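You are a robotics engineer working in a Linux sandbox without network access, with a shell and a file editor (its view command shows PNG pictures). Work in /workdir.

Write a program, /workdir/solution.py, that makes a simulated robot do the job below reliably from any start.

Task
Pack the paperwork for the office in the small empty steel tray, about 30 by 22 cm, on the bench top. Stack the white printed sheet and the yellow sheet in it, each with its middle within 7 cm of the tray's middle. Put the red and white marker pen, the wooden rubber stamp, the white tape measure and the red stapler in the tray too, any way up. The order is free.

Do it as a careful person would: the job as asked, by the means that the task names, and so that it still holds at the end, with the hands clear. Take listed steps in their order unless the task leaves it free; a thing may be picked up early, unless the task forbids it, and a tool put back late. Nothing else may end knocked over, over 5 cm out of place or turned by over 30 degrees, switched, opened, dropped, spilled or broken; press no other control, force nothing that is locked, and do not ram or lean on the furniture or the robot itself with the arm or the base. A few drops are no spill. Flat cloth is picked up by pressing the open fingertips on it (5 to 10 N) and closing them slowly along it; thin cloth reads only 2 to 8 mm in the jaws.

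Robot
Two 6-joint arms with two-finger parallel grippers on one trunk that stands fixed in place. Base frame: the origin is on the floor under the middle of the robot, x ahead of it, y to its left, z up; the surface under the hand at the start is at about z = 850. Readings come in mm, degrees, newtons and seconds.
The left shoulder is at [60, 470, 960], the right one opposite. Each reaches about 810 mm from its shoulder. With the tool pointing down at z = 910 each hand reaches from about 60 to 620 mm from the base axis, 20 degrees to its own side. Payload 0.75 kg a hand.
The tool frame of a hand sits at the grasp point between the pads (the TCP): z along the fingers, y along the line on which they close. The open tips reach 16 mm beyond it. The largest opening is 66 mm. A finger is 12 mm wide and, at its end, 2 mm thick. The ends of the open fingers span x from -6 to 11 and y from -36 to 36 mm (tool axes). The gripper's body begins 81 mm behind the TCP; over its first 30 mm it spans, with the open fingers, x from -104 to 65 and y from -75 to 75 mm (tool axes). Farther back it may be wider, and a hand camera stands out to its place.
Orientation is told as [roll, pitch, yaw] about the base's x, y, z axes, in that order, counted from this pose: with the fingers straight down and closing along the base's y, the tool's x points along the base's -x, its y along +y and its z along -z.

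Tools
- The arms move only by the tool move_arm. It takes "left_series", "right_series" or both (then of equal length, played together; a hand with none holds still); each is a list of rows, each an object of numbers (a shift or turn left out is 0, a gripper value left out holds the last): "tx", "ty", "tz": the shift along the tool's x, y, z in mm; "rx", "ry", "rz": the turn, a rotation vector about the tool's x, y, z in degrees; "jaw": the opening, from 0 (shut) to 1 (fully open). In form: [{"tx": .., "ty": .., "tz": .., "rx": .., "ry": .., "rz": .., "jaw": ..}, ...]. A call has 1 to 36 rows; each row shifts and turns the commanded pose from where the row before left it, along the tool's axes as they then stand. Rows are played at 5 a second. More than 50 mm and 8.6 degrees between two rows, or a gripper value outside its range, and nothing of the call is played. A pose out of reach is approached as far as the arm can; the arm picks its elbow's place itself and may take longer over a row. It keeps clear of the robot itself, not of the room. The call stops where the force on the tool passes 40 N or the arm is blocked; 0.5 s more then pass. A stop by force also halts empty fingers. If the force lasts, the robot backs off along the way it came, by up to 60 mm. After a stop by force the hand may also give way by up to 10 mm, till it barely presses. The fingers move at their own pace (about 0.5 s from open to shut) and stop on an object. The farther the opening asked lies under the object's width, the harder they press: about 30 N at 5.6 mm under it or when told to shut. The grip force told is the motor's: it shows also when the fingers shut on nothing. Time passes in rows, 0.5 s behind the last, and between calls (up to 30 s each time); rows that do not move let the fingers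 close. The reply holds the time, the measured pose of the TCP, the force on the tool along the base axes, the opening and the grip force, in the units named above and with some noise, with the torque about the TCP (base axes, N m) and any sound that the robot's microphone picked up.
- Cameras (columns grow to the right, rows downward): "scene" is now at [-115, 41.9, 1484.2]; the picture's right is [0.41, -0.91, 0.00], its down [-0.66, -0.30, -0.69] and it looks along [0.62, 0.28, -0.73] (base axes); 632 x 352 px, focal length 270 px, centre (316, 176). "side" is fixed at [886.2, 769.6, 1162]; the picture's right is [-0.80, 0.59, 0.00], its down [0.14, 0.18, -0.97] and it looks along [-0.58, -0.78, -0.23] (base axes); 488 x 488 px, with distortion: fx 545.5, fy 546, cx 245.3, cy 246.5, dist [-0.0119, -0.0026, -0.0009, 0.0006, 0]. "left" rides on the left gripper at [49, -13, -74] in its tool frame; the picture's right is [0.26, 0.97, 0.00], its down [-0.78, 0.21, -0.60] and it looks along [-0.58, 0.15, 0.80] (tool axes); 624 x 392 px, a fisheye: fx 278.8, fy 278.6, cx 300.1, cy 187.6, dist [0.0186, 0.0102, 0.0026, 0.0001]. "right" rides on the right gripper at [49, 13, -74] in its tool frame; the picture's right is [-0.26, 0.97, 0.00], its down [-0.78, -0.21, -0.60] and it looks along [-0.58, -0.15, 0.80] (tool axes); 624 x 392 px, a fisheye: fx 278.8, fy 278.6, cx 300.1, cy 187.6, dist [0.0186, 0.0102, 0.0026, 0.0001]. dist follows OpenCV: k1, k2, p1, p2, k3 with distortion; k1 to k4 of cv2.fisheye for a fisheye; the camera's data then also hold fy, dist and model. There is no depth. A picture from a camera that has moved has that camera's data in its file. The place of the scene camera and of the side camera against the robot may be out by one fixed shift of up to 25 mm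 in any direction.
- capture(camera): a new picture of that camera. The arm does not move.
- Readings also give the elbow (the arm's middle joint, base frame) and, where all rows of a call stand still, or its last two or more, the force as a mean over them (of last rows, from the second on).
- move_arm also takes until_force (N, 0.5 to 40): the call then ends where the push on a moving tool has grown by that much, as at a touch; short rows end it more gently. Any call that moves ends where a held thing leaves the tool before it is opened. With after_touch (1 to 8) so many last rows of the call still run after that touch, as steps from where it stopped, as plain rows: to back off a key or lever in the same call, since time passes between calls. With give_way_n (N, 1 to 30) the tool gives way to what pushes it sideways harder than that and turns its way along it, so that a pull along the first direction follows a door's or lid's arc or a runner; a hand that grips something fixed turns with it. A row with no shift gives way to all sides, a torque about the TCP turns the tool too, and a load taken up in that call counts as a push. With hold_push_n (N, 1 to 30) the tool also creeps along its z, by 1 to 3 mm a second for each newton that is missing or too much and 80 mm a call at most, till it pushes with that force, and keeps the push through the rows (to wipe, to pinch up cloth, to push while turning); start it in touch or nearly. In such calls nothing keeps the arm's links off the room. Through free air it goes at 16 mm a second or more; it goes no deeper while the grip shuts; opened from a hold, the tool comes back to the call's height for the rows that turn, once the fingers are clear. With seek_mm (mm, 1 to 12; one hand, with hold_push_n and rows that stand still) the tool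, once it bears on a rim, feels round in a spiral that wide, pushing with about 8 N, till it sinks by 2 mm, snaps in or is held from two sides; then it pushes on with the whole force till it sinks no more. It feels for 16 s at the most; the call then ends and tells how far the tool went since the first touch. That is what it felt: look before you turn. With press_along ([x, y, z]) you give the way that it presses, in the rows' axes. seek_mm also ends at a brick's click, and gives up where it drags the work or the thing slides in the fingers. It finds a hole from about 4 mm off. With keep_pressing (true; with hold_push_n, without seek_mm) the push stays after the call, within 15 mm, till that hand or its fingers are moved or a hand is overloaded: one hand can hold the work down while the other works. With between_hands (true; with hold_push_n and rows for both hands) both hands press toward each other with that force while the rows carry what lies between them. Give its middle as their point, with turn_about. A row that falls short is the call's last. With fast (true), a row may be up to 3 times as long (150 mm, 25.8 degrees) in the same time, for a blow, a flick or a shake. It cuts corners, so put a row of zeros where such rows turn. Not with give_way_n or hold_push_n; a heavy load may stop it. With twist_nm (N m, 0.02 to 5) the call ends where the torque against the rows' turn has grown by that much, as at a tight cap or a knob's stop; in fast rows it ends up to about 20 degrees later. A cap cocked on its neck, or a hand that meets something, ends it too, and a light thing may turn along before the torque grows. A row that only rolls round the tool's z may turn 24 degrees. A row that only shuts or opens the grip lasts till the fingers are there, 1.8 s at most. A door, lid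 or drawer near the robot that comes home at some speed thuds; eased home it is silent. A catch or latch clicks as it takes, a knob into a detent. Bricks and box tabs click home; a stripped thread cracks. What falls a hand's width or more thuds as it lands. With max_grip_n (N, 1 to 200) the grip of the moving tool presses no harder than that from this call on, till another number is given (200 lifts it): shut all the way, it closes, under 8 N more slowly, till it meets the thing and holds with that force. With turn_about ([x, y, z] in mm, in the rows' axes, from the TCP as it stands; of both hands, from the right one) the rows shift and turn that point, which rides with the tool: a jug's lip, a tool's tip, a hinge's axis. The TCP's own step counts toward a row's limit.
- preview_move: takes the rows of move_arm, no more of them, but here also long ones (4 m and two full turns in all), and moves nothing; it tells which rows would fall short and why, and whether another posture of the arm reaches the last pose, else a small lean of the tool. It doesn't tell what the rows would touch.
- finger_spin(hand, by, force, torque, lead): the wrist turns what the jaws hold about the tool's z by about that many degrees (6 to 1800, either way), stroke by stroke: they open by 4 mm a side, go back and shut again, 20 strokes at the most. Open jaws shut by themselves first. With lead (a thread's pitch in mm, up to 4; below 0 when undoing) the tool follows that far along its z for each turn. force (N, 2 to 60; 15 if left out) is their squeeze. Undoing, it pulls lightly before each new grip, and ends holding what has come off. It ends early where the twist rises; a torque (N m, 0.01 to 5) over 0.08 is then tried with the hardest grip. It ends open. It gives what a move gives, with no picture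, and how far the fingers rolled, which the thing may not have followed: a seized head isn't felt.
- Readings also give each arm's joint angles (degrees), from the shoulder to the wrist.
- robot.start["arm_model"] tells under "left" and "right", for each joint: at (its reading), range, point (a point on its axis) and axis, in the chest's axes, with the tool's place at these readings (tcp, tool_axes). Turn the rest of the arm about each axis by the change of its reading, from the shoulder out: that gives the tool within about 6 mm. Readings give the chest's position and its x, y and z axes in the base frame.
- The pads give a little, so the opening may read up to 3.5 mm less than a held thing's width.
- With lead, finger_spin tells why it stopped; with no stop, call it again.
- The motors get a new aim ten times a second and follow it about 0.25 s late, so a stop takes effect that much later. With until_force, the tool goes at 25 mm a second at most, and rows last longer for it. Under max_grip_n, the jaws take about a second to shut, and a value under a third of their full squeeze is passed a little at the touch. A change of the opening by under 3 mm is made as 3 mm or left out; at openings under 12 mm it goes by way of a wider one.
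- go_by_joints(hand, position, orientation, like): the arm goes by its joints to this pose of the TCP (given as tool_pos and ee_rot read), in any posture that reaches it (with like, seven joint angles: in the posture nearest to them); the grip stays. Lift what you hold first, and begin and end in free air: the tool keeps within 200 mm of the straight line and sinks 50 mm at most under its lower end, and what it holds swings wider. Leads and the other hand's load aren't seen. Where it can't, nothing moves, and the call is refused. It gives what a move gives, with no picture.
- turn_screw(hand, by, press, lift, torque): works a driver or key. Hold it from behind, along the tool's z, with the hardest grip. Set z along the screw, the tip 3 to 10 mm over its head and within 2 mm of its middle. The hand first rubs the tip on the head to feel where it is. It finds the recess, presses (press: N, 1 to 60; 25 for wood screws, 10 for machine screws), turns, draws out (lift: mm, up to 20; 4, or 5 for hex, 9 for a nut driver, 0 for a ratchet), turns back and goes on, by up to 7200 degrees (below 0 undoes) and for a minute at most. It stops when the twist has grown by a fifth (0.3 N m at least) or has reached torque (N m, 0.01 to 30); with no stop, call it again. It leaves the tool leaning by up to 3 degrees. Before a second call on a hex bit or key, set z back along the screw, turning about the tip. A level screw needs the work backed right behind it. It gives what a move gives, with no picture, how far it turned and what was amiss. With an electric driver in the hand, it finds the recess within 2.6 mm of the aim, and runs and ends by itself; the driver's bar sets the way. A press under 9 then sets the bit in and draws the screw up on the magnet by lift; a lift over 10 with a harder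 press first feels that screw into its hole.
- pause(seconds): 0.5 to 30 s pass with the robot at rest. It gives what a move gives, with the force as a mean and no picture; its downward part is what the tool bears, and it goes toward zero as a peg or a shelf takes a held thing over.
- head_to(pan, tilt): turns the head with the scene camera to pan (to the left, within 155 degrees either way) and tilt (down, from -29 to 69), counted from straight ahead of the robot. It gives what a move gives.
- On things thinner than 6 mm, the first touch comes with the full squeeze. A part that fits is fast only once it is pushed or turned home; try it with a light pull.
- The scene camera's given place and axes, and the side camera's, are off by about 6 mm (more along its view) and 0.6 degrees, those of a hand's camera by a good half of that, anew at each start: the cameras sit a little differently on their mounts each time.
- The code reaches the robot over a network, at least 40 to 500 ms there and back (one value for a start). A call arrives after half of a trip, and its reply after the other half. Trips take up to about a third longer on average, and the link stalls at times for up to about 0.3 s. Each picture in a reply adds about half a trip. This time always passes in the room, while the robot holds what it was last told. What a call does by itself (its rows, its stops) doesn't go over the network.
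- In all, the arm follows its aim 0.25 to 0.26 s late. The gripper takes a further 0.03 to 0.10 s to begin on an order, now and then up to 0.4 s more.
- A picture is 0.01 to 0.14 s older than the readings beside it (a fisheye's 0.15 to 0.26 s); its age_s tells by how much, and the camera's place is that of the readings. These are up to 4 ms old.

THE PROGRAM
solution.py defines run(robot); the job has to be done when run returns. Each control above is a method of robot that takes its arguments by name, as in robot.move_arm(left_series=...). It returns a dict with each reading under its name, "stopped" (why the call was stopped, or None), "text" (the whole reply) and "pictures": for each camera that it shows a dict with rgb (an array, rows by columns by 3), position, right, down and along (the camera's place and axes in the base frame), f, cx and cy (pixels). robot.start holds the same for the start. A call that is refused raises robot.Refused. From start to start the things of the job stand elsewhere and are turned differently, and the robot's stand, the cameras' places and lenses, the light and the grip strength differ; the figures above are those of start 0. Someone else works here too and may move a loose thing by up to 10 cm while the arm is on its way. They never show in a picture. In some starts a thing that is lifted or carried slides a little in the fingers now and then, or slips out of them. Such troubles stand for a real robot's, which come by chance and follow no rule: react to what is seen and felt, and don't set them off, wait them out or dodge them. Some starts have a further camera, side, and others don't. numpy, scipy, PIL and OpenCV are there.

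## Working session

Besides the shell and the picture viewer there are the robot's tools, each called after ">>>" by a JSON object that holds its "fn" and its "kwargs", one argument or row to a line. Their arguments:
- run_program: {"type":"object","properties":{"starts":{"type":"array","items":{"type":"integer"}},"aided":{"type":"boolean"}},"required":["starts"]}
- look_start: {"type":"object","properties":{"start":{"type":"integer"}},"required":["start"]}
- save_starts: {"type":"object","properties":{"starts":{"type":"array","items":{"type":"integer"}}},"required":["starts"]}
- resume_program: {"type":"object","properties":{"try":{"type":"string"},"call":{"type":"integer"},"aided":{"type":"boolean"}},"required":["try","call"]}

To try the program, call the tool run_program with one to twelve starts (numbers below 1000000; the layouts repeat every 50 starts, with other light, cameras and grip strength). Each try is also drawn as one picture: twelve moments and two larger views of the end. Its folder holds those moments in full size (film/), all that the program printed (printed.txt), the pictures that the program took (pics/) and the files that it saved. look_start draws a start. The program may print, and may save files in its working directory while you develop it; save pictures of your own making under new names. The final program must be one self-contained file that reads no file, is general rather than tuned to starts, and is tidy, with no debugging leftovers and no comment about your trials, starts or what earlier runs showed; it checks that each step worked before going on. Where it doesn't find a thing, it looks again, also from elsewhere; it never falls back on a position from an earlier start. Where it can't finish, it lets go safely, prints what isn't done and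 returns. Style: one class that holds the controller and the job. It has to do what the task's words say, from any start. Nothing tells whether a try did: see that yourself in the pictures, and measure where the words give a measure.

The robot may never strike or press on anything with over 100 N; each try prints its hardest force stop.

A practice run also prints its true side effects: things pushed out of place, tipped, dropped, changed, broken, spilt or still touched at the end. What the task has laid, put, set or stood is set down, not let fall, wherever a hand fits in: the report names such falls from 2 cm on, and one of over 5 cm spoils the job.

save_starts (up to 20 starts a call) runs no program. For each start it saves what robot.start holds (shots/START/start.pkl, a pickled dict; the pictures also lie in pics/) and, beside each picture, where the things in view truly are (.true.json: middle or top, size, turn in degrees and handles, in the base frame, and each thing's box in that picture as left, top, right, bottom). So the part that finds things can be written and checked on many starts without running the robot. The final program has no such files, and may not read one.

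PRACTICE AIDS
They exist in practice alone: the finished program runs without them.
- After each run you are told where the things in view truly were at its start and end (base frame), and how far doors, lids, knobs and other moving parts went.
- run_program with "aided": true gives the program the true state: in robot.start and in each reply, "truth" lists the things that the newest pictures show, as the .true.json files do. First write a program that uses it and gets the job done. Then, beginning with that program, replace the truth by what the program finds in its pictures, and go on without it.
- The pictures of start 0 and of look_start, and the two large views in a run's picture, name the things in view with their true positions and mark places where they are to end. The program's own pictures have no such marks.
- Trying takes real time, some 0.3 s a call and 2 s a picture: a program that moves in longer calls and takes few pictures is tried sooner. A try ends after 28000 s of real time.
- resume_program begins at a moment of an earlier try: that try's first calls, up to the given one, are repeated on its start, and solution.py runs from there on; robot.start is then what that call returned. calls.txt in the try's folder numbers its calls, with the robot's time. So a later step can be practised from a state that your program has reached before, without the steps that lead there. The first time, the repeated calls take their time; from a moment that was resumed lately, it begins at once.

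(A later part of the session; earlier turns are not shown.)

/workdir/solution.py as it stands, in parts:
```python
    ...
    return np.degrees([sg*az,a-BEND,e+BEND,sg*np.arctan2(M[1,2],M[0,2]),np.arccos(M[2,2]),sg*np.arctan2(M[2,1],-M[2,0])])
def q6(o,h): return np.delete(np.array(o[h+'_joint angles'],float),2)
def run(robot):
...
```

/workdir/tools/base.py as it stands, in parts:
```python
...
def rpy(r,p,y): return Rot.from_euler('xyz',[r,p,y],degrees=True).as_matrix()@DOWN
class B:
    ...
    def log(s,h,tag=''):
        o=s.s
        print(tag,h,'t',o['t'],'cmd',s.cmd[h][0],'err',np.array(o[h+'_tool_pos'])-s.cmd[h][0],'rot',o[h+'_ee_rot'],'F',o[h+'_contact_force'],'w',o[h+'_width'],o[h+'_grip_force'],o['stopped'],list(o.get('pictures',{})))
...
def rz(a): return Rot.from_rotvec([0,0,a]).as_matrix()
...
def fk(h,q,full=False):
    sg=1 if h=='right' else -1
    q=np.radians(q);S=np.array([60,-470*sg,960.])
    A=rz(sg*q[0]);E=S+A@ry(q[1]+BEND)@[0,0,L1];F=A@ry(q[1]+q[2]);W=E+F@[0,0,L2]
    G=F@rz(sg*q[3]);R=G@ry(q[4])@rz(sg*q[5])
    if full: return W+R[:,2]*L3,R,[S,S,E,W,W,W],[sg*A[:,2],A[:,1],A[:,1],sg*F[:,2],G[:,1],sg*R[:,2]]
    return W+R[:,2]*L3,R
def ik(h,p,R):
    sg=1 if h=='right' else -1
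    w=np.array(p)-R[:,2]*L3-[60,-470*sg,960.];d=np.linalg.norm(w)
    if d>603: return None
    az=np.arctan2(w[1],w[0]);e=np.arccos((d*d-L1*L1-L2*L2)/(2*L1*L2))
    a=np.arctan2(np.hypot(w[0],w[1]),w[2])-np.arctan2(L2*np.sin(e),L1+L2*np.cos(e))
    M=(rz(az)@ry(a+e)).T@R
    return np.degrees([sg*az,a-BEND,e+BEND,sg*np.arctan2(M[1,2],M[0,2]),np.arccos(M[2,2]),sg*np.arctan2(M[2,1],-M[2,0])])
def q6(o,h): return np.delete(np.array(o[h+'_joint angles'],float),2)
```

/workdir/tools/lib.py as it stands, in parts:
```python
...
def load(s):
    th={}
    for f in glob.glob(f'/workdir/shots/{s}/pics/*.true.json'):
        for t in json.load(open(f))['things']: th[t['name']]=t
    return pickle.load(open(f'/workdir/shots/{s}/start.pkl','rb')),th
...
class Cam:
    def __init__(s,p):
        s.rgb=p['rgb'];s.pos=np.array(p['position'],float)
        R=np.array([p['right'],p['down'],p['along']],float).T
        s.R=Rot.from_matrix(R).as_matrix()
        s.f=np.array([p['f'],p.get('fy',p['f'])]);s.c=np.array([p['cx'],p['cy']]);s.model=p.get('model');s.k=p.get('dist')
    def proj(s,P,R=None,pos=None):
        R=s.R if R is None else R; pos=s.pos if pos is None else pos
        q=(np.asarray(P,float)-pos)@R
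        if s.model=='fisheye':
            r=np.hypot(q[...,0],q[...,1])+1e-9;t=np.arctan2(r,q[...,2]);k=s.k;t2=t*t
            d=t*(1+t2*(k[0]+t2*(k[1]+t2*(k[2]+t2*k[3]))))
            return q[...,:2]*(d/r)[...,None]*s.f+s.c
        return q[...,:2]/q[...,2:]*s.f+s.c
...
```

View /workdir/view/m.png

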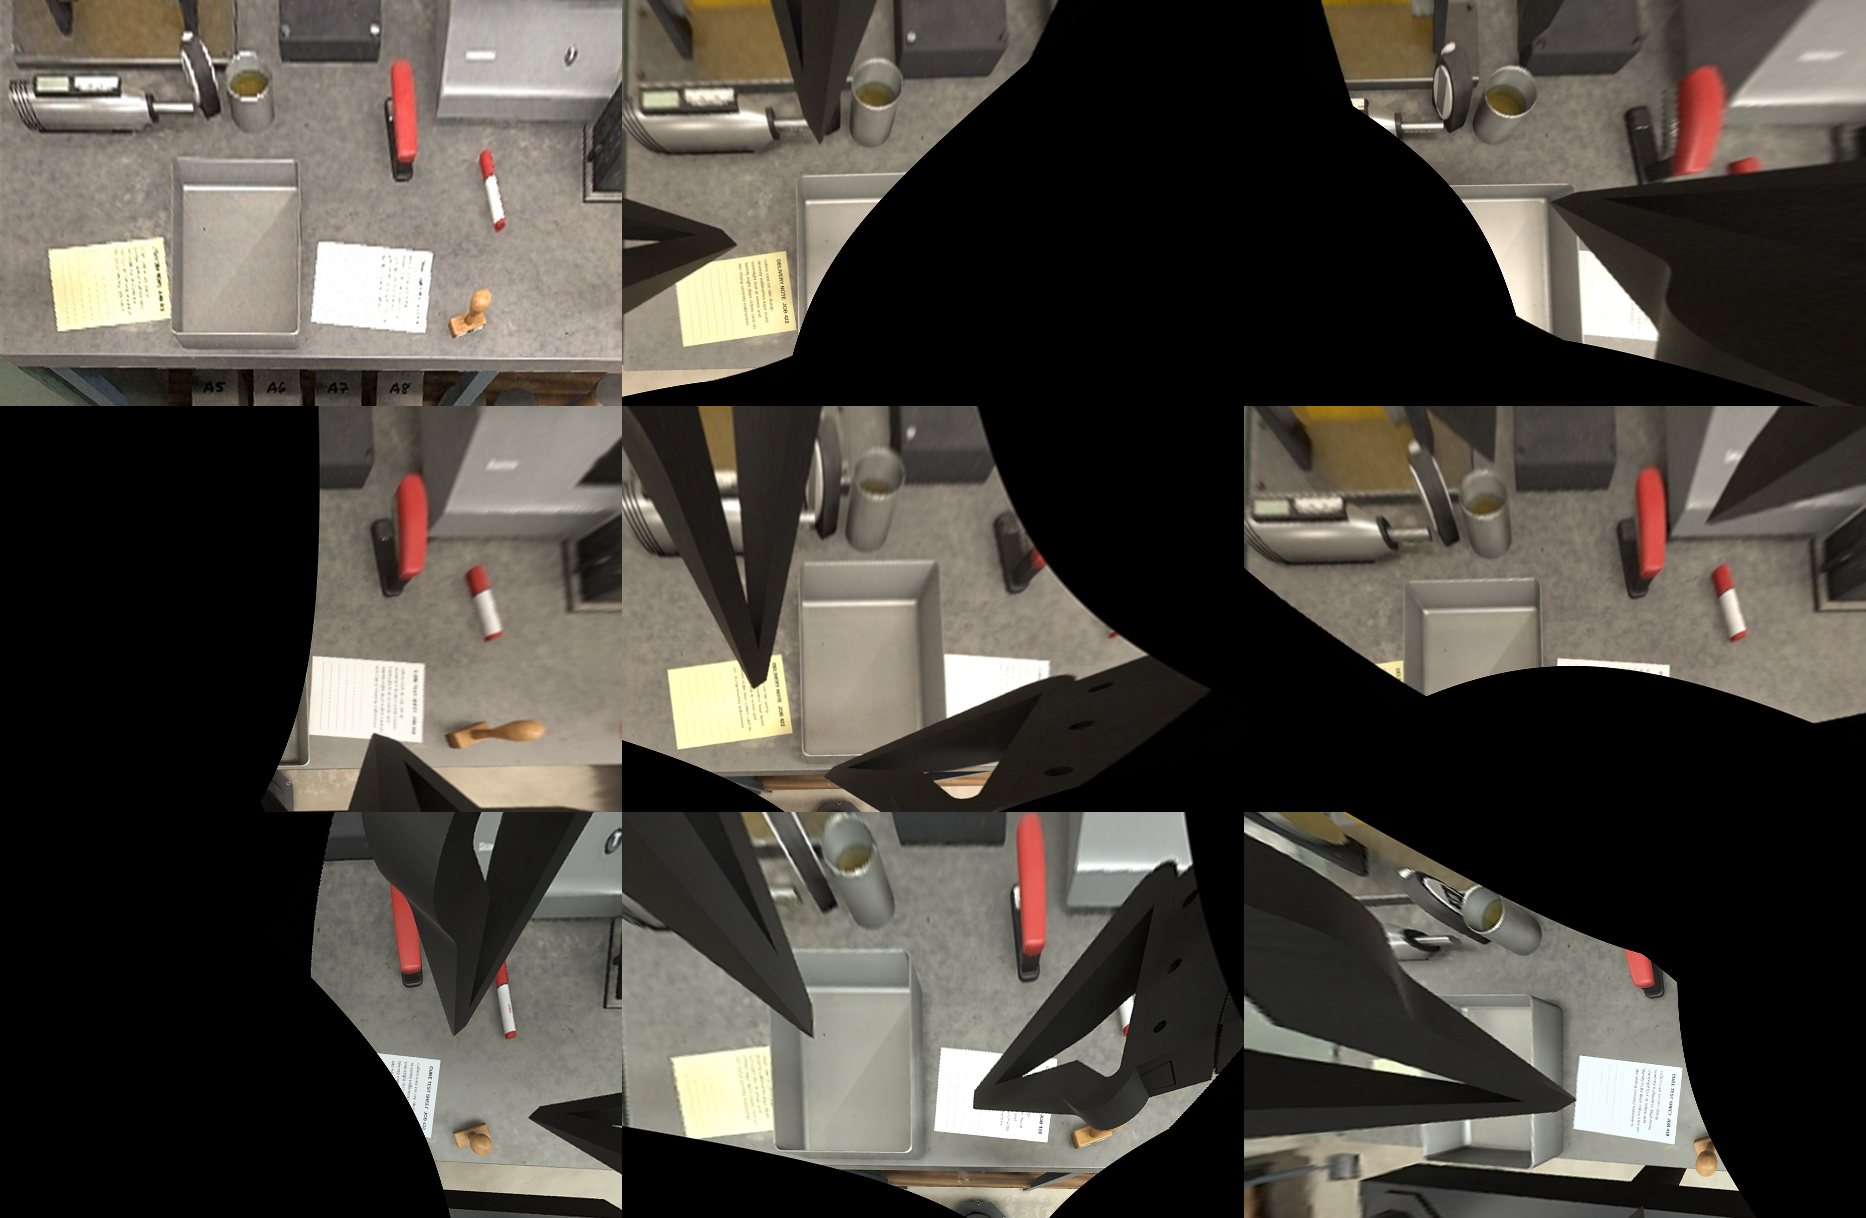

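```bash
cd /workdir; cat > tools/ba.py <<'E'
import sys,time; sys.path.insert(0,'/workdir/tools')
from lib import *
from base import *
from scipy import ndimage as ndi, sparse
RES=2.0;X0,X1,Y0,Y1=150,900,-650,650
GX,GY=np.meshgrid(np.arange(X0,X1,RES),np.arange(Y0,Y1,RES),indexing='ij');G=np.stack([GX,GY,np.full_like(GX,850)],-1)
def warp(c):
    uv=c.proj(G).astype(np.float32);d=G-c.pos
    g=np.log(cv2.cvtColor(c.rgb,cv2.COLOR_RGB2GRAY).astype(np.float32)+8)
    g=cv2.remap(cv2.GaussianBlur(g,(0,0),0.6),uv[...,0],uv[...,1],cv2.INTER_LINEAR)
    m=(cv2.remap(c.mask,uv[...,0],uv[...,1],cv2.INTER_NEAREST)>0)&(np.hypot(d[...,0],d[...,1])<-1.6*d[...,2])
    b=cv2.GaussianBlur(g,(0,0),1.0)-cv2.GaussianBlur(g,(0,0),3)
    b/=np.sqrt(cv2.GaussianBlur(b*b,(0,0),4)+0.01**2)
    m=cv2.erode(m.astype(np.uint8),np.ones((9,9)))
    return b*m,m
def match(A,B,S,H=14,step=16):
    a,ma=A;b,mb=B
    ok=cv2.erode(ma&mb,np.ones((2*H+1,2*H+1)));out=[]
    for i in range(H+S,a.shape[0]-H-S-1,step):
        for j in range(H+S,a.shape[1]-H-S-1,step):
            if not ok[i,j]: continue
            r=cv2.matchTemplate(b[i-H-S:i+H+S+1,j-H-S:j+H+S+1],a[i-H:i+H+1,j-H:j+H+1],cv2.TM_CCOEFF_NORMED)
            u,v=np.unravel_index(r.argmax(),r.shape);pk=r[u,v]
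            if pk<0.55 or min(u,v)==0 or max(u,v)==2*S: continue
            du=.5*(r[u-1,v]-r[u+1,v])/(r[u-1,v]+r[u+1,v]-2*pk);dv=.5*(r[u,v-1]-r[u,v+1])/(r[u,v-1]+r[u,v+1]-2*pk)
            r[max(u-2,0):u+3,max(v-2,0):v+3]=0
            if r.max()>pk-0.15: continue
            out.append((X0+i*RES,Y0+j*RES,X0+(i+u+du-S)*RES,Y0+(j+v+dv-S)*RES))
    return np.array(out).reshape(-1,4)
def solve(s):
    pics,truth=pickle.load(open(f'runs/003_start{s}/data.pkl','rb'))
    masks={'scene':np.ones(pics[0][2]['rgb'].shape[:2],np.uint8)}
    for h in('left','right'):
        st=np.array([p['rgb'].max(2) for c,l,p in pics if c==h])
        masks[h]=cv2.erode((np.percentile(st,80,axis=0)>75).astype(np.uint8),np.ones((7,7)))
    cams=[]
    for c,l,p in pics:
        k=Cam(p);k.mask=masks[c];k.R0=k.R.copy();k.pos0=k.pos.copy();cams.append(k)
    n=len(cams);x=np.zeros((n,6));R0=np.array([c.R0 for c in cams]);P0=np.array([c.pos0 for c in cams])
    for S in(22,8,5):
        W=[warp(c) for c in cams];I=[];J=[];A=[];Bq=[]
        for i in range(n):
            for j in range(i):
                m=match(W[i],W[j],S)
                if len(m)<3: continue
                I+=[i]*len(m);J+=[j]*len(m);z=np.full(len(m),850)
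                A.append((np.c_[m[:,:2],z]-cams[i].pos)@cams[i].R);Bq.append((np.c_[m[:,2:],z]-cams[j].pos)@cams[j].R)
        I=np.array(I);J=np.array(J);A=np.vstack(A);Bq=np.vstack(Bq)
        def hit(x,I,A):
            R=Rot.from_rotvec(np.radians(x[:,3:])).as_matrix()@R0;d=np.einsum('nij,nj->ni',R[I],A);p=(P0+x[:,:3])[I]
            return (p+d*((850-p[:,2])/d[:,2])[:,None])[:,:2]
        sig=np.tile([15,15,15,4,4,4.],(n,1));sig[0]=[1,1,1,.6,.6,.1]
        for sc in(20,10,5,3,2,1,1,.7,.7):
            a=hit(x,I,A);b=hit(x,J,Bq);r=a-b;w=1/np.sqrt(1+(r*r).sum(1)/sc**2)/max(sc,2)
            Jm=np.zeros((len(I),2,n*6),np.float32)
            for k in range(6):
                e=np.zeros(6);e[k]=1e-3
                Jm[np.arange(len(I)),:,I*6+k]=(hit(x+e,I,A)-a)*1e3;Jm[np.arange(len(I)),:,J*6+k]=-(hit(x+e,J,Bq)-b)*1e3
            Jm=(Jm*w[:,None,None]).reshape(-1,n*6).astype(float);rr=(r*w[:,None]).ravel()
            x-=np.linalg.solve(Jm.T@Jm+np.diag(1/sig.ravel()**2),Jm.T@rr+(x/sig**2).ravel()).reshape(n,6)
        e=np.linalg.norm(r,axis=1);print(s,S,len(I),np.median(e),(e<2).mean())
        for c,v in zip(cams,x): c.pos=c.pos0+v[:3];c.R=Rot.from_rotvec(np.radians(v[3:])).as_matrix()@c.R0
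    cnt=np.bincount(np.r_[I[e<1.5],J[e<1.5]],minlength=n)
    pickle.dump([(c.pos,c.R,k) for c,k in zip(cams,cnt)],open(f'runs/003_start{s}/ba.pkl','wb'))
    return x,cnt,cams
if __name__=='__main__':
    for s in(5,7,11):
        x,cnt,cams=solve(s)
    for i in range(0,53,3): print(i,cnt[i],x[i],cams[i].R.T@x[i,3:])
E
time python3 tools/ba.py
```

```text
5 22 6505 0.46543810975335953 0.921598770176787
5 8 7442 0.29711827221440923 0.9254232733136254
5 5 7836 0.29114306817170377 0.9327462991322103
7 22 5947 0.5876621402315455 0.8759038170506137
7 8 8945 0.35263003574197754 0.9034097261039687
7 5 8965 0.3202318645812631 0.9161182375906303
11 22 7040 0.5736321032339228 0.876278409090909
11 8 8618 0.3227661221941922 0.9274773729403574
11 5 8796 0.31379542607749183 0.9370168258299227
0 1416 [-2.2  1.2 -2.  -0.3 -0.4  0.1] [ 0.4  0.1 -0.2]
3 455 [12.9 -6.4  2.6  3.7 -2.6 -2.2] [-0.1  2.6  4.4]
6 339 [ 9.4 -7.3  2.2  4.2 -2.4 -2.1] [3.9 0.7 3.4]
9 233 [10.9 -0.4 -3.6  3.2 -3.7 -2.1] [-3.5 -0.2  4. ]
12 252 [ 7.7  1.1 -1.5  2.8 -4.1 -3.4] [-4.4 -3.   2.8]
15 231 [ 6.8 -2.9 -8.8  2.4 -4.8 -2.2] [-3.6 -1.6  4.3]
18 125 [  6.3 -12.8   7.4   2.2  -4.9  -2.8] [-3.4 -1.1  4.8]
21 280 [ 10.  -11.3  -1.3   3.1  -3.4  -2. ] [1.6 2.9 3.8]
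24 296 [ 10.7 -11.5  -0.7   2.7  -3.3  -2.4] [1.  2.9 3.9]
27 86 [ 5.5 -0.5 -4.2 -2.2 -2.7  2.2] [-1.1  1.5 -3.7]
30 99 [ 5.2  0.6 -3.9 -1.8 -2.4  1.2] [-0.8 -1.4 -2.8]
33 484 [11.1 -4.5  0.8 -2.1 -1.5  1.7] [-2.  -0.3 -2.4]
36 469 [11.3 -1.7 -1.8 -2.7 -1.3  1.6] [-2.4  1.6 -1.7]
39 398 [ 8.8 -2.2 -1.2 -1.9 -2.   1.7] [-2.2  0.  -2.5]
42 363 [ 9.6 -5.2  0.3 -2.1 -1.4  1.8] [ 0.8 -1.1 -2.8]
45 216 [10.9  0.3 -0.3 -2.6 -1.4  0.9] [-2.   0.2 -2.4]
48 425 [ 7.1 -2.2  1.3 -1.8 -1.7  0.8] [ 2.1 -1.1 -1.2]
51 121 [ 8.  -3.3 -4.4 -2.1 -2.2  2.4] [ 1.3  1.2 -3.4]
real	1m1.450s
user	1m4.071s
sys	0m1.511s
```

```bash
cd /workdir; cat > /tmp/a.py <<'E'
import sys; sys.path.insert(0,'/workdir/tools')
from lib import *
from base import *
np.set_printoptions(precision=2)
def grav(h,q):
    p,R,O,A=fk(h,q,True);S,E,W=O[0],O[2],O[3]
    ms=[((S+E)/2,.8,1),((E+W)/2,.7,2),(W+R[:,2]*80-R[:,0]*10,.7,5)]
    return np.array([sum(np.cross(c-O[j],[0,0,-m*9.81e-3])@A[j] for c,m,k in ms if j<=k) for j in range(6)])
for s in (5,7,11):
  pics,truth=pickle.load(open(f'runs/003_start{s}/data.pkl','rb'));ba=pickle.load(open(f'runs/003_start{s}/ba.pkl','rb'))
  for h in('left','right'):
    D=[]
    for (c,l,p),(pos,R,k) in zip(pics,ba):
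        if c==h and k>60:
            q=q6(l[3],h);tp,tR=np.array(l[3][h+'_tool_pos']),rpy(*l[3][h+'_ee_rot']);cam=Cam(p);q=ik(h,tp,tR)
            if q is None: continue
            D.append((q,grav(h,q),tR.T@(cam.pos-tp),tR.T@cam.R,pos,R))
    mp=np.mean([d[2] for d in D],0);mR=Rot.from_matrix([d[3] for d in D]).mean().as_matrix()
    for name,sg in(('off',[1e-3]*12),('off+comp',[2]*6+[1e-3]*6),('all',[2]*12)):
        sig=np.r_[[1,3,3,3,3,3],[3,3,3,.4,.4,.4],[20,20,1,2],sg]
        def res(x):
            o=[]
            for q,t,_,_,pos,R in D:
                p,T=fk(h,q+x[:6]+x[16:22]*t+x[22:28]*np.tanh(t/.03));cp=p+T@(mp+x[6:9]);cR=T@Rot.from_rotvec(np.radians(x[9:12])).as_matrix()@mR
                Z=rz(np.radians(x[14]));c=np.array([450,0,850]);cp=Z@(cp-c)*(1+x[15]/100)+c+[x[12],x[13],0];cR=Z@cR
                o.append(np.r_[cp-pos,4*np.degrees(Rot.from_matrix(cR@R.T).as_rotvec())])
            return np.r_[np.ravel(o),x/sig]
        r=least_squares(res,np.zeros(28),x_scale=sig);e=r.fun[:-28].reshape(-1,6)
        print(s,h,name,len(D),'rms',e.std(0)*[1,1,1,.25,.25,.25],'\n    off',r.x[:6],'mount',r.x[6:12],'gauge',r.x[12:16],'' if name=='off' else r.x[16:22],r.x[22:] if name=='all' else '')
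E
python3 /tmp/a.py
```

```text
5 left off 25 rms [0.74 0.55 1.41 0.13 0.11 0.13] 
    off [ 0.23 -0.13  0.4  -0.94 -1.69 -0.66] mount [-3.04 -2.05  4.1  -0.18  0.09  0.05] gauge [ 2.    0.74 -0.28  0.29]  
5 left off+comp 25 rms [0.65 0.51 1.32 0.13 0.14 0.13] 
    off [ 0.23  0.24  1.24 -0.94 -1.77 -0.68] mount [-3.   -2.03  3.97 -0.18  0.1   0.05] gauge [ 1.63  0.92 -0.27  0.29] [ 0.   -0.05 -0.29 -0.11  0.49  0.42] 
5 left all 25 rms [0.65 0.51 1.32 0.13 0.14 0.13] 
    off [ 0.23  0.17  0.87 -0.94 -1.77 -0.68] mount [-3.   -2.02  3.96 -0.18  0.1   0.05] gauge [ 1.62  0.93 -0.27  0.29] [-0.   -0.05 -0.3  -0.05  0.49 -0.07] [-0.    0.08  0.39 -0.01  0.    0.06]
5 right off 25 rms [1.35 1.   0.8  0.2  0.24 0.16] 
    off [-0.75  0.21 -0.6   3.56  1.24 -2.16] mount [ 4.18  0.87 -0.54  0.49  0.35 -0.03] gauge [ 9.94 -4.69 -0.46  0.22]  
5 right off+comp 25 rms [1.34 1.01 0.76 0.2  0.24 0.16] 
    off [-0.75  0.3  -1.45  3.56  1.27 -2.17] mount [ 4.14  0.89 -0.37  0.48  0.33 -0.04] gauge [ 9.83 -4.76 -0.47  0.23] [ 0.   -0.01  0.24  0.16  0.   -0.75] 
5 right all 25 rms [1.35 1.01 0.76 0.2  0.24 0.15] 
    off [-0.75  0.21 -1.02  3.56  1.29 -2.16] mount [ 4.15  0.89 -0.36  0.48  0.34 -0.04] gauge [ 9.85 -4.76 -0.47  0.24] [-0.   -0.01  0.25  0.04  0.13  0.03] [-0.    0.09 -0.45  0.02 -0.04 -0.07]
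7 left off 24 rms [1.21 1.34 1.48 0.19 0.3  0.14] 
    off [ 0.44 -0.22  0.27 -3.63  2.41 -0.12] mount [-0.65 -3.57 -2.87  0.04 -0.11  0.06] gauge [ 0.27 -4.51 -0.37  0.91]  
7 left off+comp 24 rms [1.18 1.31 1.47 0.19 0.31 0.13] 
    off [ 0.45 -0.09  0.75 -3.64  2.37 -0.11] mount [-0.58 -3.55 -2.84  0.04 -0.11  0.06] gauge [ 0.24 -4.52 -0.38  0.96] [-0.   -0.02 -0.16  0.4   0.18 -1.01] 
7 left all 24 rms [1.19 1.3  1.47 0.2  0.3  0.14] 
    off [ 0.45 -0.06  0.56 -3.63  2.36 -0.12] mount [-0.58 -3.53 -2.89  0.02 -0.11  0.06] gauge [ 0.29 -4.57 -0.37  0.96] [-0.   -0.02 -0.17 -0.46  0.07 -0.28] [-0.   -0.03  0.25  0.12  0.02 -0.08]
7 right off 24 rms [0.85 0.79 1.3  0.26 0.16 0.13] 
    off [-0.74  0.   -0.05  5.22  1.23 -0.24] mount [ 0.19 -1.14 -3.   -0.19  0.19  0.01] gauge [ 8.85 -8.74 -0.41  1.29]  
7 right off+comp 24 rms [0.84 0.81 1.26 0.26 0.13 0.13] 
    off [-0.74  0.21  0.56  5.22  1.17 -0.26] mount [ 0.3  -1.17 -3.34 -0.19  0.2   0.01] gauge [ 8.61 -8.77 -0.41  1.32] [-0.   -0.02 -0.2  -0.68 -0.03  0.52] 
7 right all 24 rms [0.84 0.81 1.27 0.26 0.13 0.13] 
    off [-0.74  0.15  0.4   5.21  1.17 -0.27] mount [ 0.28 -1.17 -3.34 -0.19  0.19  0.01] gauge [ 8.6  -8.76 -0.41  1.32] [ 0.   -0.02 -0.2  -0.19 -0.12  0.32] [ 0.    0.07  0.18 -0.06  0.03  0.02]
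11 left off 26 rms [0.67 0.49 1.1  0.13 0.15 0.09] 
    off [ 0.62  0.36 -0.18 -4.42 -1.62 -1.64] mount [-5.69  3.99 -0.27 -0.04 -0.05 -0.01] gauge [ -3.77 -10.03  -0.37   0.5 ]  
11 left off+comp 26 rms [0.66 0.49 1.04 0.12 0.14 0.09] 
    off [ 0.62  0.46 -1.95 -4.41 -1.58 -1.64] mount [-5.72  4.01 -0.35 -0.05 -0.01 -0.01] gauge [-3.93 -9.9  -0.37  0.5 ] [ 0.   -0.01  0.55 -0.45 -0.57 -1.05] 
11 left all 26 rms [0.66 0.49 1.03 0.12 0.14 0.09] 
    off [ 0.61  0.31 -1.36 -4.41 -1.61 -1.64] mount [-5.71  3.98 -0.46 -0.04 -0.01 -0.01] gauge [-3.86 -9.98 -0.36  0.51] [-0.   -0.01  0.56 -0.47 -0.72 -0.02] [-0.    0.14 -0.61 -0.    0.03 -0.13]
11 right off 26 rms [0.5  0.74 0.93 0.15 0.11 0.08] 
    off [ 0.52  0.2  -0.11 -2.74  0.36 -0.6 ] mount [ 0.34  1.48  2.09 -0.03 -0.16 -0.03] gauge [7.23 1.59 0.65 0.93]  
11 right off+comp 26 rms [0.5  0.73 0.92 0.15 0.11 0.08] 
    off [ 0.52  0.12 -0.78 -2.74  0.4  -0.61] mount [ 0.3   1.49  2.25 -0.04 -0.18 -0.03] gauge [7.26 1.62 0.65 0.92] [ 0.    0.01  0.2   0.19 -0.06  0.25] 
11 right all 26 rms [0.5  0.73 0.92 0.15 0.11 0.08] 
    off [ 0.52  0.09 -0.56 -2.74  0.4  -0.62] mount [ 0.3   1.49  2.23 -0.04 -0.18 -0.03] gauge [7.25 1.61 0.65 0.92] [-0.    0.01  0.21  0.07 -0.14 -0.13] [-0.    0.04 -0.25  0.02  0.02  0.05]
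```

```bash
cd /workdir; mkdir -p src
cat > src/00_head.py <<'E'
"""Packs two sheets, a marker, a stamp, a tape measure and a stapler into the steel tray.

Lengths are in mm, angles in degrees and places in the robot's base frame, unless noted.
"""
from itertools import combinations, product
from types import SimpleNamespace

import cv2
import numpy as np
from scipy import ndimage
from scipy.spatial.transform import Rotation

BENCH = 850.0
HANDS = ("left", "right")

# The arms. Joints: waist, shoulder, elbow, forearm roll, wrist pitch, wrist roll.
SIDE = {"left": -1, "right": 1}
SHOULDER = {hand: np.array([60.0, -470.0 * SIDE[hand], 960.0]) for hand in HANDS}
UPPER_ARM, FOREARM, HAND_LENGTH, ARM_BEND = 305.85, 300.0, 199.75, 11.23
JOINT_LOW = np.array([-60, -60, 22, -150, 10, -171])
JOINT_HIGH = np.array([100, 67, 165, 150, 120, 171])
JOINT_FRICTION = np.array([0.05, 0.7, 0.3, 0.05, 0.2, 0.2])
JOINT_SAG = np.array([0.0, 0.2, 0.1, 0.0, 0.0, 0.0])
FULL_OPENING, FINGERTIP = 66.0, 16.0
PARKED = np.array([-8.0, -12.0, 96.0, 0.0, 96.0, 0.0])
SURVEY = np.array([
    [0, -12, 88, 0, 108, 0], [30, -5, 82, 12, 106, 15], [58, 5, 72, -8, 104, 10],
    [55, 20, 66, -20, 88, 80], [32, 18, 66, 18, 90, -85], [8, 14, 70, -15, 92, 95],
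    [0, 33, 58, 0, 66, 168], [15, 42, 44, 12, 66, 150], [30, 44, 42, -10, 60, 168],
    [45, 42, 46, 10, 62, 155]], float)


class Packer:
    """The controller and the job."""

    def __init__(self, robot):
        self.robot = robot
        self.reply = robot.start
        self.offsets = {hand: np.zeros(12) for hand in HANDS}
        self.aim = {hand: self.read_pose(hand) for hand in HANDS}
        self.goal = {hand: self.joints(hand) for hand in HANDS}
        self.lead = {hand: np.zeros(6) for hand in HANDS}
        self.mount = {}
        for hand in HANDS:
            place, axes = self.read_pose(hand)
            picture = robot.start["pictures"][hand]
            self.mount[hand] = (axes.T @ (picture["position"] - place), axes.T @ self.picture_axes(picture))

E
cat > src/10_motion.py <<'E'
    # ------------------------------------------------------------------ kinematics

    @staticmethod
    def turn(axis, degrees):
        """Rotation matrices about x, y or z, for one angle or an array of them."""
        angle = np.radians(degrees)
        k = "xyz".index(axis)
        i, j = (k + 1) % 3, (k + 2) % 3
        matrix = np.zeros(np.shape(angle) + (3, 3))
        matrix[..., k, k] = 1
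        matrix[..., i, i] = matrix[..., j, j] = np.cos(angle)
        matrix[..., j, i] = np.sin(angle)
        matrix[..., i, j] = -np.sin(angle)
        return matrix

    @staticmethod
    def twist(vector):
        return Rotation.from_rotvec(vector, degrees=True).as_matrix()

    @staticmethod
    def untwist(matrix):
        return Rotation.from_matrix(matrix).as_rotvec(degrees=True)

    def forward(self, hand, joints):
        """The tool's place and axes at these joint angles."""
        q, side = np.moveaxis(np.asarray(joints, float), -1, 0), SIDE[hand]
        waist = self.turn("z", side * q[0])
        upper = waist @ self.turn("y", q[1] + ARM_BEND)
        lower = waist @ self.turn("y", q[1] + q[2])
        axes = lower @ self.turn("z", side * q[3]) @ self.turn("y", q[4]) @ self.turn("z", side * q[5])
        place = SHOULDER[hand] + upper[..., 2] * UPPER_ARM + lower[..., 2] * FOREARM + axes[..., 2] * HAND_LENGTH
        return place, axes

    def inverse(self, hand, place, axes):
        """Joint angles for tool poses, and whether each pose is within reach."""
        side = SIDE[hand]
        x, y, z = np.moveaxis(place - axes[..., 2] * HAND_LENGTH - SHOULDER[hand], -1, 0)
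        cosine = (x * x + y * y + z * z - UPPER_ARM ** 2 - FOREARM ** 2) / (2 * UPPER_ARM * FOREARM)
        bend = np.arccos(np.clip(cosine, -1, 1))
        lean = np.arctan2(np.hypot(x, y), z) - np.arctan2(FOREARM * np.sin(bend), UPPER_ARM + FOREARM * np.cos(bend))
        waist, lean, bend = np.degrees([np.arctan2(y, x), lean, bend])
        wrist = np.swapaxes(self.turn("z", waist) @ self.turn("y", lean + bend), -1, -2) @ axes
        joints = np.stack([
            side * waist, lean - ARM_BEND, bend + ARM_BEND,
            side * np.degrees(np.arctan2(wrist[..., 1, 2], wrist[..., 0, 2])),
            np.degrees(np.arccos(np.clip(wrist[..., 2, 2], -1, 1))),
            side * np.degrees(np.arctan2(wrist[..., 2, 1], -wrist[..., 2, 0]))], -1)
        read = joints - self.offsets[hand][:6]
        return joints, ((read >= JOINT_LOW) & (read <= JOINT_HIGH)).all(-1)

    # ------------------------------------------------------------------ readings

    def read_pose(self, hand):
        """The tool's pose as the motors tell it."""
        turned = Rotation.from_euler("xyz", self.reply[hand + "_ee_rot"], degrees=True).as_matrix()
        return np.array(self.reply[hand + "_tool_pos"], float), turned @ self.turn("y", 180)

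    def read_joints(self, hand):
        return np.delete(np.array(self.reply[hand + "_joint angles"], float), 2)

    def joints(self, hand):
        return self.read_joints(hand) + self.offsets[hand][:6]

    def pose(self, hand):
        """The tool's pose, corrected by the calibration."""
        return self.forward(hand, self.joints(hand))

    def opening(self, hand):
        return self.reply[hand + "_width"]

    # ------------------------------------------------------------------ motion

    def play(self, hand, rows, **options):
        """Plays rows; False if the robot stopped them."""
        for first in range(0, len(rows), 36):
            self.reply = self.robot.move_arm(**{hand + "_series": rows[first:first + 36]}, **options)
            if self.reply["stopped"]:
                self.aim[hand], self.goal[hand] = self.read_pose(hand), self.joints(hand)
                self.lead[hand] = np.zeros(6)
                return False
        return True

    def follow(self, hand, path, opening=None, **options):
        """Moves through joint angles, aiming ahead of each joint by what its friction holds back."""
        rows = []
        for joints in path:
            self.lead[hand] = np.clip(self.lead[hand] + (joints - self.goal[hand]) / 0.3, -1, 1)
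            self.goal[hand] = joints
            place, axes = self.forward(
                hand, joints - self.offsets[hand][:6] - JOINT_SAG + self.lead[hand] * JOINT_FRICTION)
            last_place, last_axes = self.aim[hand]
            swing = self.untwist(last_axes.T @ axes)
            parts = int(max(np.linalg.norm(place - last_place) / 49, np.linalg.norm(swing) / 8.5)) + 1
            for part in range(parts):
                shift = (last_axes @ self.twist(swing * part / parts)).T @ (place - last_place)
                rows.append(dict(zip(("tx", "ty", "tz", "rx", "ry", "rz"), (np.r_[shift, swing] / parts).tolist())))
            self.aim[hand] = place, axes
        if opening is not None:
            rows[0]["jaw"] = float(opening / FULL_OPENING)
        return self.play(hand, rows, **options)

    @staticmethod
    def ease(steps):
        """Shares of a way that takes so many steps at full speed, with a gentle start and end."""
        count = int(np.ceil(steps)) + 2
        speed = np.minimum(np.minimum(np.arange(1, count + 1), np.arange(count, 0, -1) - 0.5), 3)
        return np.cumsum(speed) / speed.sum()

    def swing_to(self, hand, joints, opening=None):
        """Moves all joints evenly; for use high above the bench."""
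        start = self.goal[hand]
        places, axes = self.forward(hand, np.linspace(start, joints, 21))
        turns = self.untwist(np.swapaxes(axes[:-1], 1, 2) @ axes[1:])
        steps = 20 * max(np.linalg.norm(np.diff(places, axis=0), axis=1).max() / 42,
                         np.linalg.norm(turns, axis=1).max() / 7.8)
        return self.follow(hand, start + self.ease(steps)[:, None] * (joints - start), opening)

    def line_to(self, hand, place, axes=None, step=20.0, opening=None, **options):
        """Moves the tool along a straight line, as far as it reaches."""
        start, start_axes = self.forward(hand, self.goal[hand])
        swing = np.zeros(3) if axes is None else self.untwist(start_axes.T @ axes)
        shares = self.ease(max(np.linalg.norm(place - start) / step, np.linalg.norm(swing) / 6))[:, None]
        path, reached = self.inverse(hand, start + shares * (place - start), start_axes @ self.twist(shares * swing))
        path = path[np.logical_and.accumulate(reached)]
        return len(path) > 0 and self.follow(hand, path, opening, **options) and reached.all()

    def set_opening(self, hand, opening, rows=1, **options):
        openings = np.linspace(self.opening(hand), opening, rows + 1)[1:]
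        return self.play(hand, [{"jaw": float(np.clip(o / FULL_OPENING, 0, 1))} for o in openings], **options)

    def anchor(self, hand):
        """Gives the robot an absolute aim in free air, so that relative rows count from a known pose."""
        read = self.goal[hand] - self.offsets[hand][:6]
        place, axes = self.forward(hand, read)
        angles = Rotation.from_matrix(axes @ self.turn("y", 180)).as_euler("xyz", degrees=True)
        try:
            self.reply = self.robot.go_by_joints(hand=hand, position=place.tolist(), orientation=angles.tolist(),
                                                 like=np.insert(read, 2, 0).tolist())
        except self.robot.Refused:
            return
        self.aim[hand], self.lead[hand] = (place, axes), np.zeros(6)

E
cat > src/20_camera.py <<'E'
    # ------------------------------------------------------------------ cameras

    @staticmethod
    def picture_axes(picture):
        return Rotation.from_matrix(np.array([picture["right"], picture["down"], picture["along"]]).T).as_matrix()

    def look(self, camera):
        """Takes a picture and returns it as a view with its calibrated camera pose."""
        picture = self.robot.capture(camera=camera)["pictures"][camera]
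        view = SimpleNamespace(
            camera=camera, rgb=np.ascontiguousarray(picture["rgb"], np.uint8),
            focal=np.array([picture["f"], picture.get("fy", picture["f"])]),
            centre=np.array([picture["cx"], picture["cy"]]) - PIXEL_SHIFT,
            fisheye=picture["dist"] if picture.get("model") == "fisheye" else None,
            given=(np.array(picture["position"], float), self.picture_axes(picture)),
            joints=self.read_joints(camera) if camera in HANDS else None)
        view.place, view.axes = self.camera_pose(view, self.offsets.get(camera), np.zeros(6))
        view.clear = self.clear_pixels(view)
        return view

    def camera_pose(self, view, offsets, slack):
        """Where a view was taken, given joint offsets (6), mount errors (6) and a slack of its own (6)."""
        place, axes = view.given
        if view.camera in HANDS:
            tool, tool_axes = self.forward(view.camera, view.joints + offsets[:6])
            mount, mount_axes = self.mount[view.camera]
            place, axes = tool + tool_axes @ mount, tool_axes @ mount_axes
        return place + axes @ (offsets[6:9] + slack[:3]), axes @ self.twist(offsets[9:] + slack[3:])

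    @staticmethod
    def project(view, points):
        """Pixel coordinates of points."""
        local = (np.asarray(points, np.float32) - view.place.astype(np.float32)) @ view.axes.astype(np.float32)
        if view.fisheye is None:
            scale = 1 / np.maximum(local[..., 2], 1)
        else:
            radius = np.hypot(local[..., 0], local[..., 1]) + 1e-6
            angle = np.arctan2(radius, local[..., 2])
            square = angle * angle
            k1, k2, k3, k4 = map(float, view.fisheye)
            scale = angle * (1 + square * (k1 + square * (k2 + square * (k3 + square * k4)))) / radius
        return local[..., :2] * scale[..., None] * view.focal.astype(np.float32) + view.centre.astype(np.float32)

    @staticmethod
    def sample(image, pixels):
        """The image's values at a two-dimensional array of pixel coordinates; zero outside."""
        return cv2.remap(image, np.ascontiguousarray(pixels, np.float32), None, cv2.INTER_LINEAR)

    @staticmethod
    def grid(height):
        """The cells of the map of the bench, as points at one height."""
        x, y = np.meshgrid(*(MAP_ORIGIN[k] + CELL * np.arange(MAP_SHAPE[k]) for k in range(2)), indexing="ij")
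        return np.stack([x, y, np.full_like(x, height)], -1).astype(np.float32)

    def clear_pixels(self, view):
        clear = np.ones(view.rgb.shape[:2], np.uint8)
        if view.camera in HANDS:
            clear = cv2.erode((cv2.blur(view.rgb.max(2), (3, 3)) > 70).astype(np.uint8), np.ones((7, 7)))
        return clear

    # ------------------------------------------------------------------ calibration

    def bench_texture(self, view):
        """The view laid on the bench top, with its contrast evened out, and where it is usable."""
        points = self.grid(BENCH)
        pixels, rays = self.project(view, points), points - view.place
        grey = np.log(cv2.cvtColor(view.rgb, cv2.COLOR_RGB2GRAY).astype(np.float32) + 8)
        grey = self.sample(cv2.GaussianBlur(grey, (0, 0), 0.6), pixels)
        band = cv2.GaussianBlur(grey, (0, 0), 1) - cv2.GaussianBlur(grey, (0, 0), 3)
        band /= np.sqrt(cv2.GaussianBlur(band * band, (0, 0), 4) + 1e-4)
        steep = np.hypot(rays[..., 0], rays[..., 1]) < -1.6 * rays[..., 2]
        usable = cv2.erode(self.sample(view.clear, pixels) * steep, np.ones((9, 9)))
        return band * usable, usable

    @staticmethod
    def match_patches(first, second, search, half=14, spacing=14):
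        """Pairs of map cells at which two bench textures show the same spot."""
        shared = cv2.erode(first[1] & second[1], np.ones((2 * half + 1, 2 * half + 1)), borderValue=0)
        padded = np.pad(second[0], search)
        pairs = []
        for i, j in np.argwhere(shared[::spacing, ::spacing]) * spacing:
            patch = first[0][i - half:i + half + 1, j - half:j + half + 1]
            area = padded[i - half:i + half + 2 * search + 1, j - half:j + half + 2 * search + 1]
            score = cv2.matchTemplate(area, patch, cv2.TM_CCOEFF_NORMED)
            u, v = np.unravel_index(score.argmax(), score.shape)
            peak = score[u, v]
            if peak < 0.55 or min(u, v) == 0 or max(u, v) == 2 * search:
                continue
            du, dv = (0.5 * (a - b) / (a + b - 2 * peak - 1e-6)
                      for a, b in (score[[u - 1, u + 1], v], score[u, [v - 1, v + 1]]))
            score[max(u - 2, 0):u + 3, max(v - 2, 0):v + 3] = 0
            if score.max() < peak - 0.15:
                pairs.append([[i, j], [i + u + du - search, j + v + dv - search]])
        return np.reshape(pairs, (-1, 2, 2))

    def calibrate(self, views):
        """Finds the joint offsets and camera errors under which all views agree on the bench's texture."""
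        slack = np.zeros((len(views), 6))
        for search in (26, 6):
            textures = [self.bench_texture(view) for view in views]
            owners, rays = [], []
            for pair in combinations(range(len(views)), 2):
                cells = self.match_patches(textures[pair[0]], textures[pair[1]], search)
                points = np.insert(cells * CELL + MAP_ORIGIN, 2, BENCH, axis=2)
                owners += [pair] * len(cells)
                rays += list(np.stack([(points[:, k] - views[n].place) @ views[n].axes for k, n in enumerate(pair)], 1))
            if len(owners) < 30:
                return False
            misses = self.adjust(views, slack, np.array(owners), np.array(rays))
            for view, own in zip(views, slack):
                view.place, view.axes = self.camera_pose(view, self.offsets[view.camera], own)
        self.note("calibrated", len(misses), np.median(misses), self.offsets, slack.std(0))
        return np.median(misses) < 2

    def adjust(self, views, slack, owners, rays):
        """Robust least squares on pairs of rays that should meet on the bench; returns by how much they miss."""
        cameras = list(self.offsets)
        spread = np.r_[np.ravel([OFFSET_SPREAD[camera in HANDS] for camera in cameras]),
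                       np.tile(SLACK_SPREAD, len(views))]
        columns = np.array([np.r_[12 * cameras.index(view.camera) + np.arange(12),
                                  12 * len(cameras) + 6 * n + np.arange(6)] for n, view in enumerate(views)])[owners]

        def hits(nudge):
            poses = [self.camera_pose(view, self.offsets[view.camera] + nudge[:12], own + nudge[12:])
                     for view, own in zip(views, slack)]
            places, axes = (np.array(part)[owners] for part in zip(*poses))
            ways = np.einsum("nkij,nkj->nki", axes, rays)
            return (places + ways * (BENCH - places[..., 2:]) / ways[..., 2:])[..., :2]

        for tolerance in (30, 15, 8, 4, 2, 1, 1, 1):
            spots = hits(np.zeros(18))
            errors = spots[:, 0] - spots[:, 1]
            misses = np.linalg.norm(errors, axis=1)
            slopes = np.zeros((len(owners), 2, len(spread)))
            for k, nudge in enumerate(np.eye(18) * 1e-3):
                change = (hits(nudge) - spots) * 1e3
                for end, sign in enumerate((1, -1)):
                    slopes[np.arange(len(owners)), :, columns[:, end, k]] += sign * change[:, end]
            weights = 1 / np.hypot(tolerance, misses)
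            slopes = (slopes * weights[:, None, None]).reshape(-1, len(spread))
            values = np.r_[np.ravel(list(self.offsets.values())), slack.ravel()]
            values -= np.linalg.solve(slopes.T @ slopes + np.diag(spread ** -2),
                                      slopes.T @ (errors * weights[:, None]).ravel() + values / spread ** 2)
            self.offsets = dict(zip(cameras, values[:12 * len(cameras)].reshape(-1, 12)))
            slack[:] = values[12 * len(cameras):].reshape(-1, 6)
        return misses

    def survey(self):
        """Parks both arms, looks over the bench with each hand and calibrates from the pictures."""
        for hand in HANDS:
            self.swing_to(hand, PARKED, FULL_OPENING)
            self.anchor(hand)
        self.reply = self.robot.head_to(pan=3, tilt=48)
        views = [self.look("scene")]
        for hand in HANDS:
            for joints in SURVEY:
                self.swing_to(hand, joints)
                views.append(self.look(hand))
            self.swing_to(hand, PARKED)
        self.calibrate(views)
        return views

E
python3 - <<'E'
s=open('/workdir/src/00_head.py').read()
s=s.replace('''

class Packer''','''
# Calibration: how far joint offsets and camera mounts are expected to be out, for hand cameras and the head's.
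OFFSET_SPREAD = {True: [0.4, 0.3, 0.4, 4, 2, 2, 3, 3, 3, 0.3, 0.3, 0.3], False: [1] * 6 + [15, 15, 15, 0.7, 0.7, 0.7]}
SLACK_SPREAD = [0.6, 0.6, 0.6, 0.08, 0.08, 0.08]
PIXEL_SHIFT = 0.5

# The map of the bench.
CELL, MAP_ORIGIN, MAP_SHAPE = 2.0, np.array([150.0, -650.0]), (376, 651)


class Packer''').replace('self.offsets = {hand: np.zeros(12) for hand in HANDS}','self.offsets = {camera: np.zeros(12) for camera in HANDS + ("scene",)}')
open('/workdir/src/00_head.py','w').write(s)
E
cat > tools/devtail.py <<'E'

import pickle, time
np.set_printoptions(precision=2,suppress=True,linewidth=200)
class Tap:
    def __init__(s,robot):
        s.r=robot;s.start=robot.start;s.Refused=robot.Refused;s.truth={};s.n=0;s.upd(robot.start)
    def upd(s,o):
        t=o.get('truth') or []
        for x in (t['things'] if isinstance(t,dict) else t): s.truth[x['name']]=x
    def __getattr__(s,k):
        def f(**a):
            o=getattr(s.r,k)(**a);s.upd(o);s.n+=1
            ex={a:b for a,b in o.items() if b and not a.startswith(('left','right','chest','head')) and a not in('t','text','pictures','truth','taken')}
            if ex: open('log.txt','a').write(f'   !! call {s.n} {k} {ex}\n')
            return o
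        return f
class Dev(Packer):
    def __init__(s,robot):
        s.all=[];super().__init__(Tap(robot));s.truth=s.robot.truth
    def note(s,*a):
        with open('log.txt','a') as f: print(f"[{s.robot.n} {s.reply['t']:.0f}s v{len(s.all)-1}]",*[round(float(x),2) if isinstance(x,(float,np.floating)) else x for x in a],file=f)
    def look(s,c):
        v=super().look(c);v.truth=dict(s.truth);v.reply={k:x for k,x in s.reply.items() if k not in('pictures','truth','text')};v.index=len(s.all);s.all.append(v);return v
    def state(s,h,tag=''):
        p,R=s.pose(h);g,G=s.forward(h,s.goal[h])
        s.note(tag,h,'at',p.round(1),'err',(p-g).round(1),s.untwist(R@G.T).round(1),'dq',s.joints(h)-s.goal[h],'F',s.reply[h+'_contact_force'],'w',s.opening(h),s.reply[h+'_grip_force'])
    def dump(s):
        keep=('camera','rgb','focal','centre','fisheye','given','joints','place','axes','truth','reply','index')
        pickle.dump(dict(views=[{k:getattr(v,k) for k in keep} for v in s.all],offsets=s.offsets,mount=s.mount),open('data.pkl','wb'))
def run(robot):
    d=Dev(robot)
    try: experiment(d)
    finally: d.dump()
E
cat > tools/build.sh <<'E'
#!/bin/bash
# build.sh [experiment.py]
cd /workdir
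cat src/[0-8]*.py > core.py
cat core.py tools/devtail.py $1 > solution.py
python3 -c "import ast;ast.parse(open('solution.py').read())"
E
chmod +x tools/build.sh
cat > /tmp/e.py <<'E'
def experiment(d):
    d.note(d.robot.preview_move(left_series=[{'tx':10}])['text'])
    d.note(d.robot.preview_move(left_series=[{'tx':-300},{'tx':-300}])['text'])
    t=time.process_time();d.survey();d.note('cpu',time.process_time()-t)
    d.offsets['side']=np.zeros(12)
    for h,name,across,op in(('right','cube test sheet',0,44),('left','delivery note',90,44)):
        T=d.truth[name];c=np.array(T['centre']);k=np.array(T['own_corners']);e=k[1]-k[0]
        yaw=(np.degrees(np.arctan2(e[1],e[0]))+90)%180-90+across*SIDE[h]
        R=d.turn('z',yaw)@d.turn('y',180)
        d.swing_to(h,d.inverse(h,c+[0,0,130],R)[0],op);d.state(h,'hover');d.look(h)
        d.line_to(h,c+[0,0,30],step=15);d.state(h,'near')
        d.line_to(h,c+[0,0,14],step=5);d.state(h,'touch')
        d.play(h,[{}]*6,hold_push_n=6);d.state(h,'push');d.look(h)
        d.set_opening(h,0,12,hold_push_n=6);d.state(h,'shut');d.look(h);d.look('side');d.note(d.truth[name])
        d.line_to(h,c+[0,0,150],step=15);d.state(h,'up');d.look(h);d.look('side');d.note(d.truth[name])
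        d.line_to(h,c+[0,0,14],step=10);d.state(h,'down');d.look(h);d.look('side');d.note(d.truth[name])
        d.play(h,[{}]*6,hold_push_n=5);d.state(h,'push')
        d.set_opening(h,op+6,12,hold_push_n=5);d.state(h,'open')
        d.line_to(h,c+[0,0,150],step=15);d.state(h,'up');d.look(h);d.look('side');d.note(d.truth[name])
        d.swing_to(h,PARKED)
E
tools/build.sh /tmp/e.py; python3 - <<'E'
import sys;sys.path.insert(0,'/workdir')
from core import *
import pickle
np.set_printoptions(precision=2,suppress=True)
p=Packer(SimpleNamespace(start=pickle.load(open('/workdir/shots/0/start.pkl','rb'))))
for q in list(SURVEY)+[PARKED]:
    t,R=p.forward('right',q);m,M=p.mount['right'];print(q,t.round(),(t+R@m).round(),(R@M)[:,2])
E
```

```text
[  0. -12.  88.   0. 108.   0.] [ 333. -470. 1139.] [ 289. -456. 1217.] [ 0.52 -0.15 -0.84]
[ 30.  -5.  82.  12. 106.  15.] [ 312. -278. 1136.] [ 272. -292. 1217.] [ 0.47  0.15 -0.87]
[ 58.   5.  72.  -8. 104.  10.] [ 281. -167. 1123.] [ 229. -187. 1195.] [ 0.59  0.24 -0.77]
[ 55.  20.  66. -20.  88.  80.] [ 390. -118. 1056.] [ 329.  -76. 1109.] [ 0.69 -0.46 -0.55]
[ 32.  18.  66.  18.  90. -85.] [ 424. -170. 1069.] [ 440. -241. 1123.] [-0.19  0.8  -0.57]
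[  8.  14.  70. -15.  92.  95.] [ 505. -460. 1076.] [ 510. -392. 1136.] [-0.06 -0.76 -0.64]
[  0.  33.  58.   0.  66. 168.] [ 651. -470.  990.] [ 670. -473. 1079.] [-0.23  0.03 -0.97]
[ 15.  42.  44.  12.  66. 150.] [ 666. -268.  992.] [ 676. -272. 1082.] [-0.14  0.01 -0.99]
[ 30.  44.  42. -10.  60. 168.] [ 648. -165.  992.] [ 643. -154. 1082.] [ 0.03 -0.15 -0.99]
[ 45.  42.  46.  10.  62. 155.] [494.   7. 983.] [ 504.    7. 1074.] [-0.12 -0.03 -0.99]
[ -8. -12.  96.   0.  96.   0.] [ 351. -511. 1097.] [ 304. -490. 1172.] [ 0.55 -0.23 -0.8 ]
```

```bash
cd /workdir; python3 - <<'E'
import re
s=open('/workdir/src/00_head.py').read()
s=s[:s.index('SURVEY =')]+'''SURVEY = np.array([
    [0, -12, 88, 0, 108, 0], [30, -5, 82, 12, 106, 15], [58, 5, 72, -8, 104, 10],
    [52, 20, 60, 18, 94, 85], [32, 18, 60, -18, 94, -85], [8, 12, 66, 15, 96, 95],
    [0, 26, 50, 0, 80, 168], [14, 38, 36, 12, 74, 150], [30, 42, 30, -10, 70, 168],
    [45, 40, 36, 10, 72, 155]], float)
'''+s[s.index('\n# Calibration: how'):]
open('/workdir/src/00_head.py','w').write(s)
E
tools/build.sh /tmp/e.py
```

```text
(no output)
```

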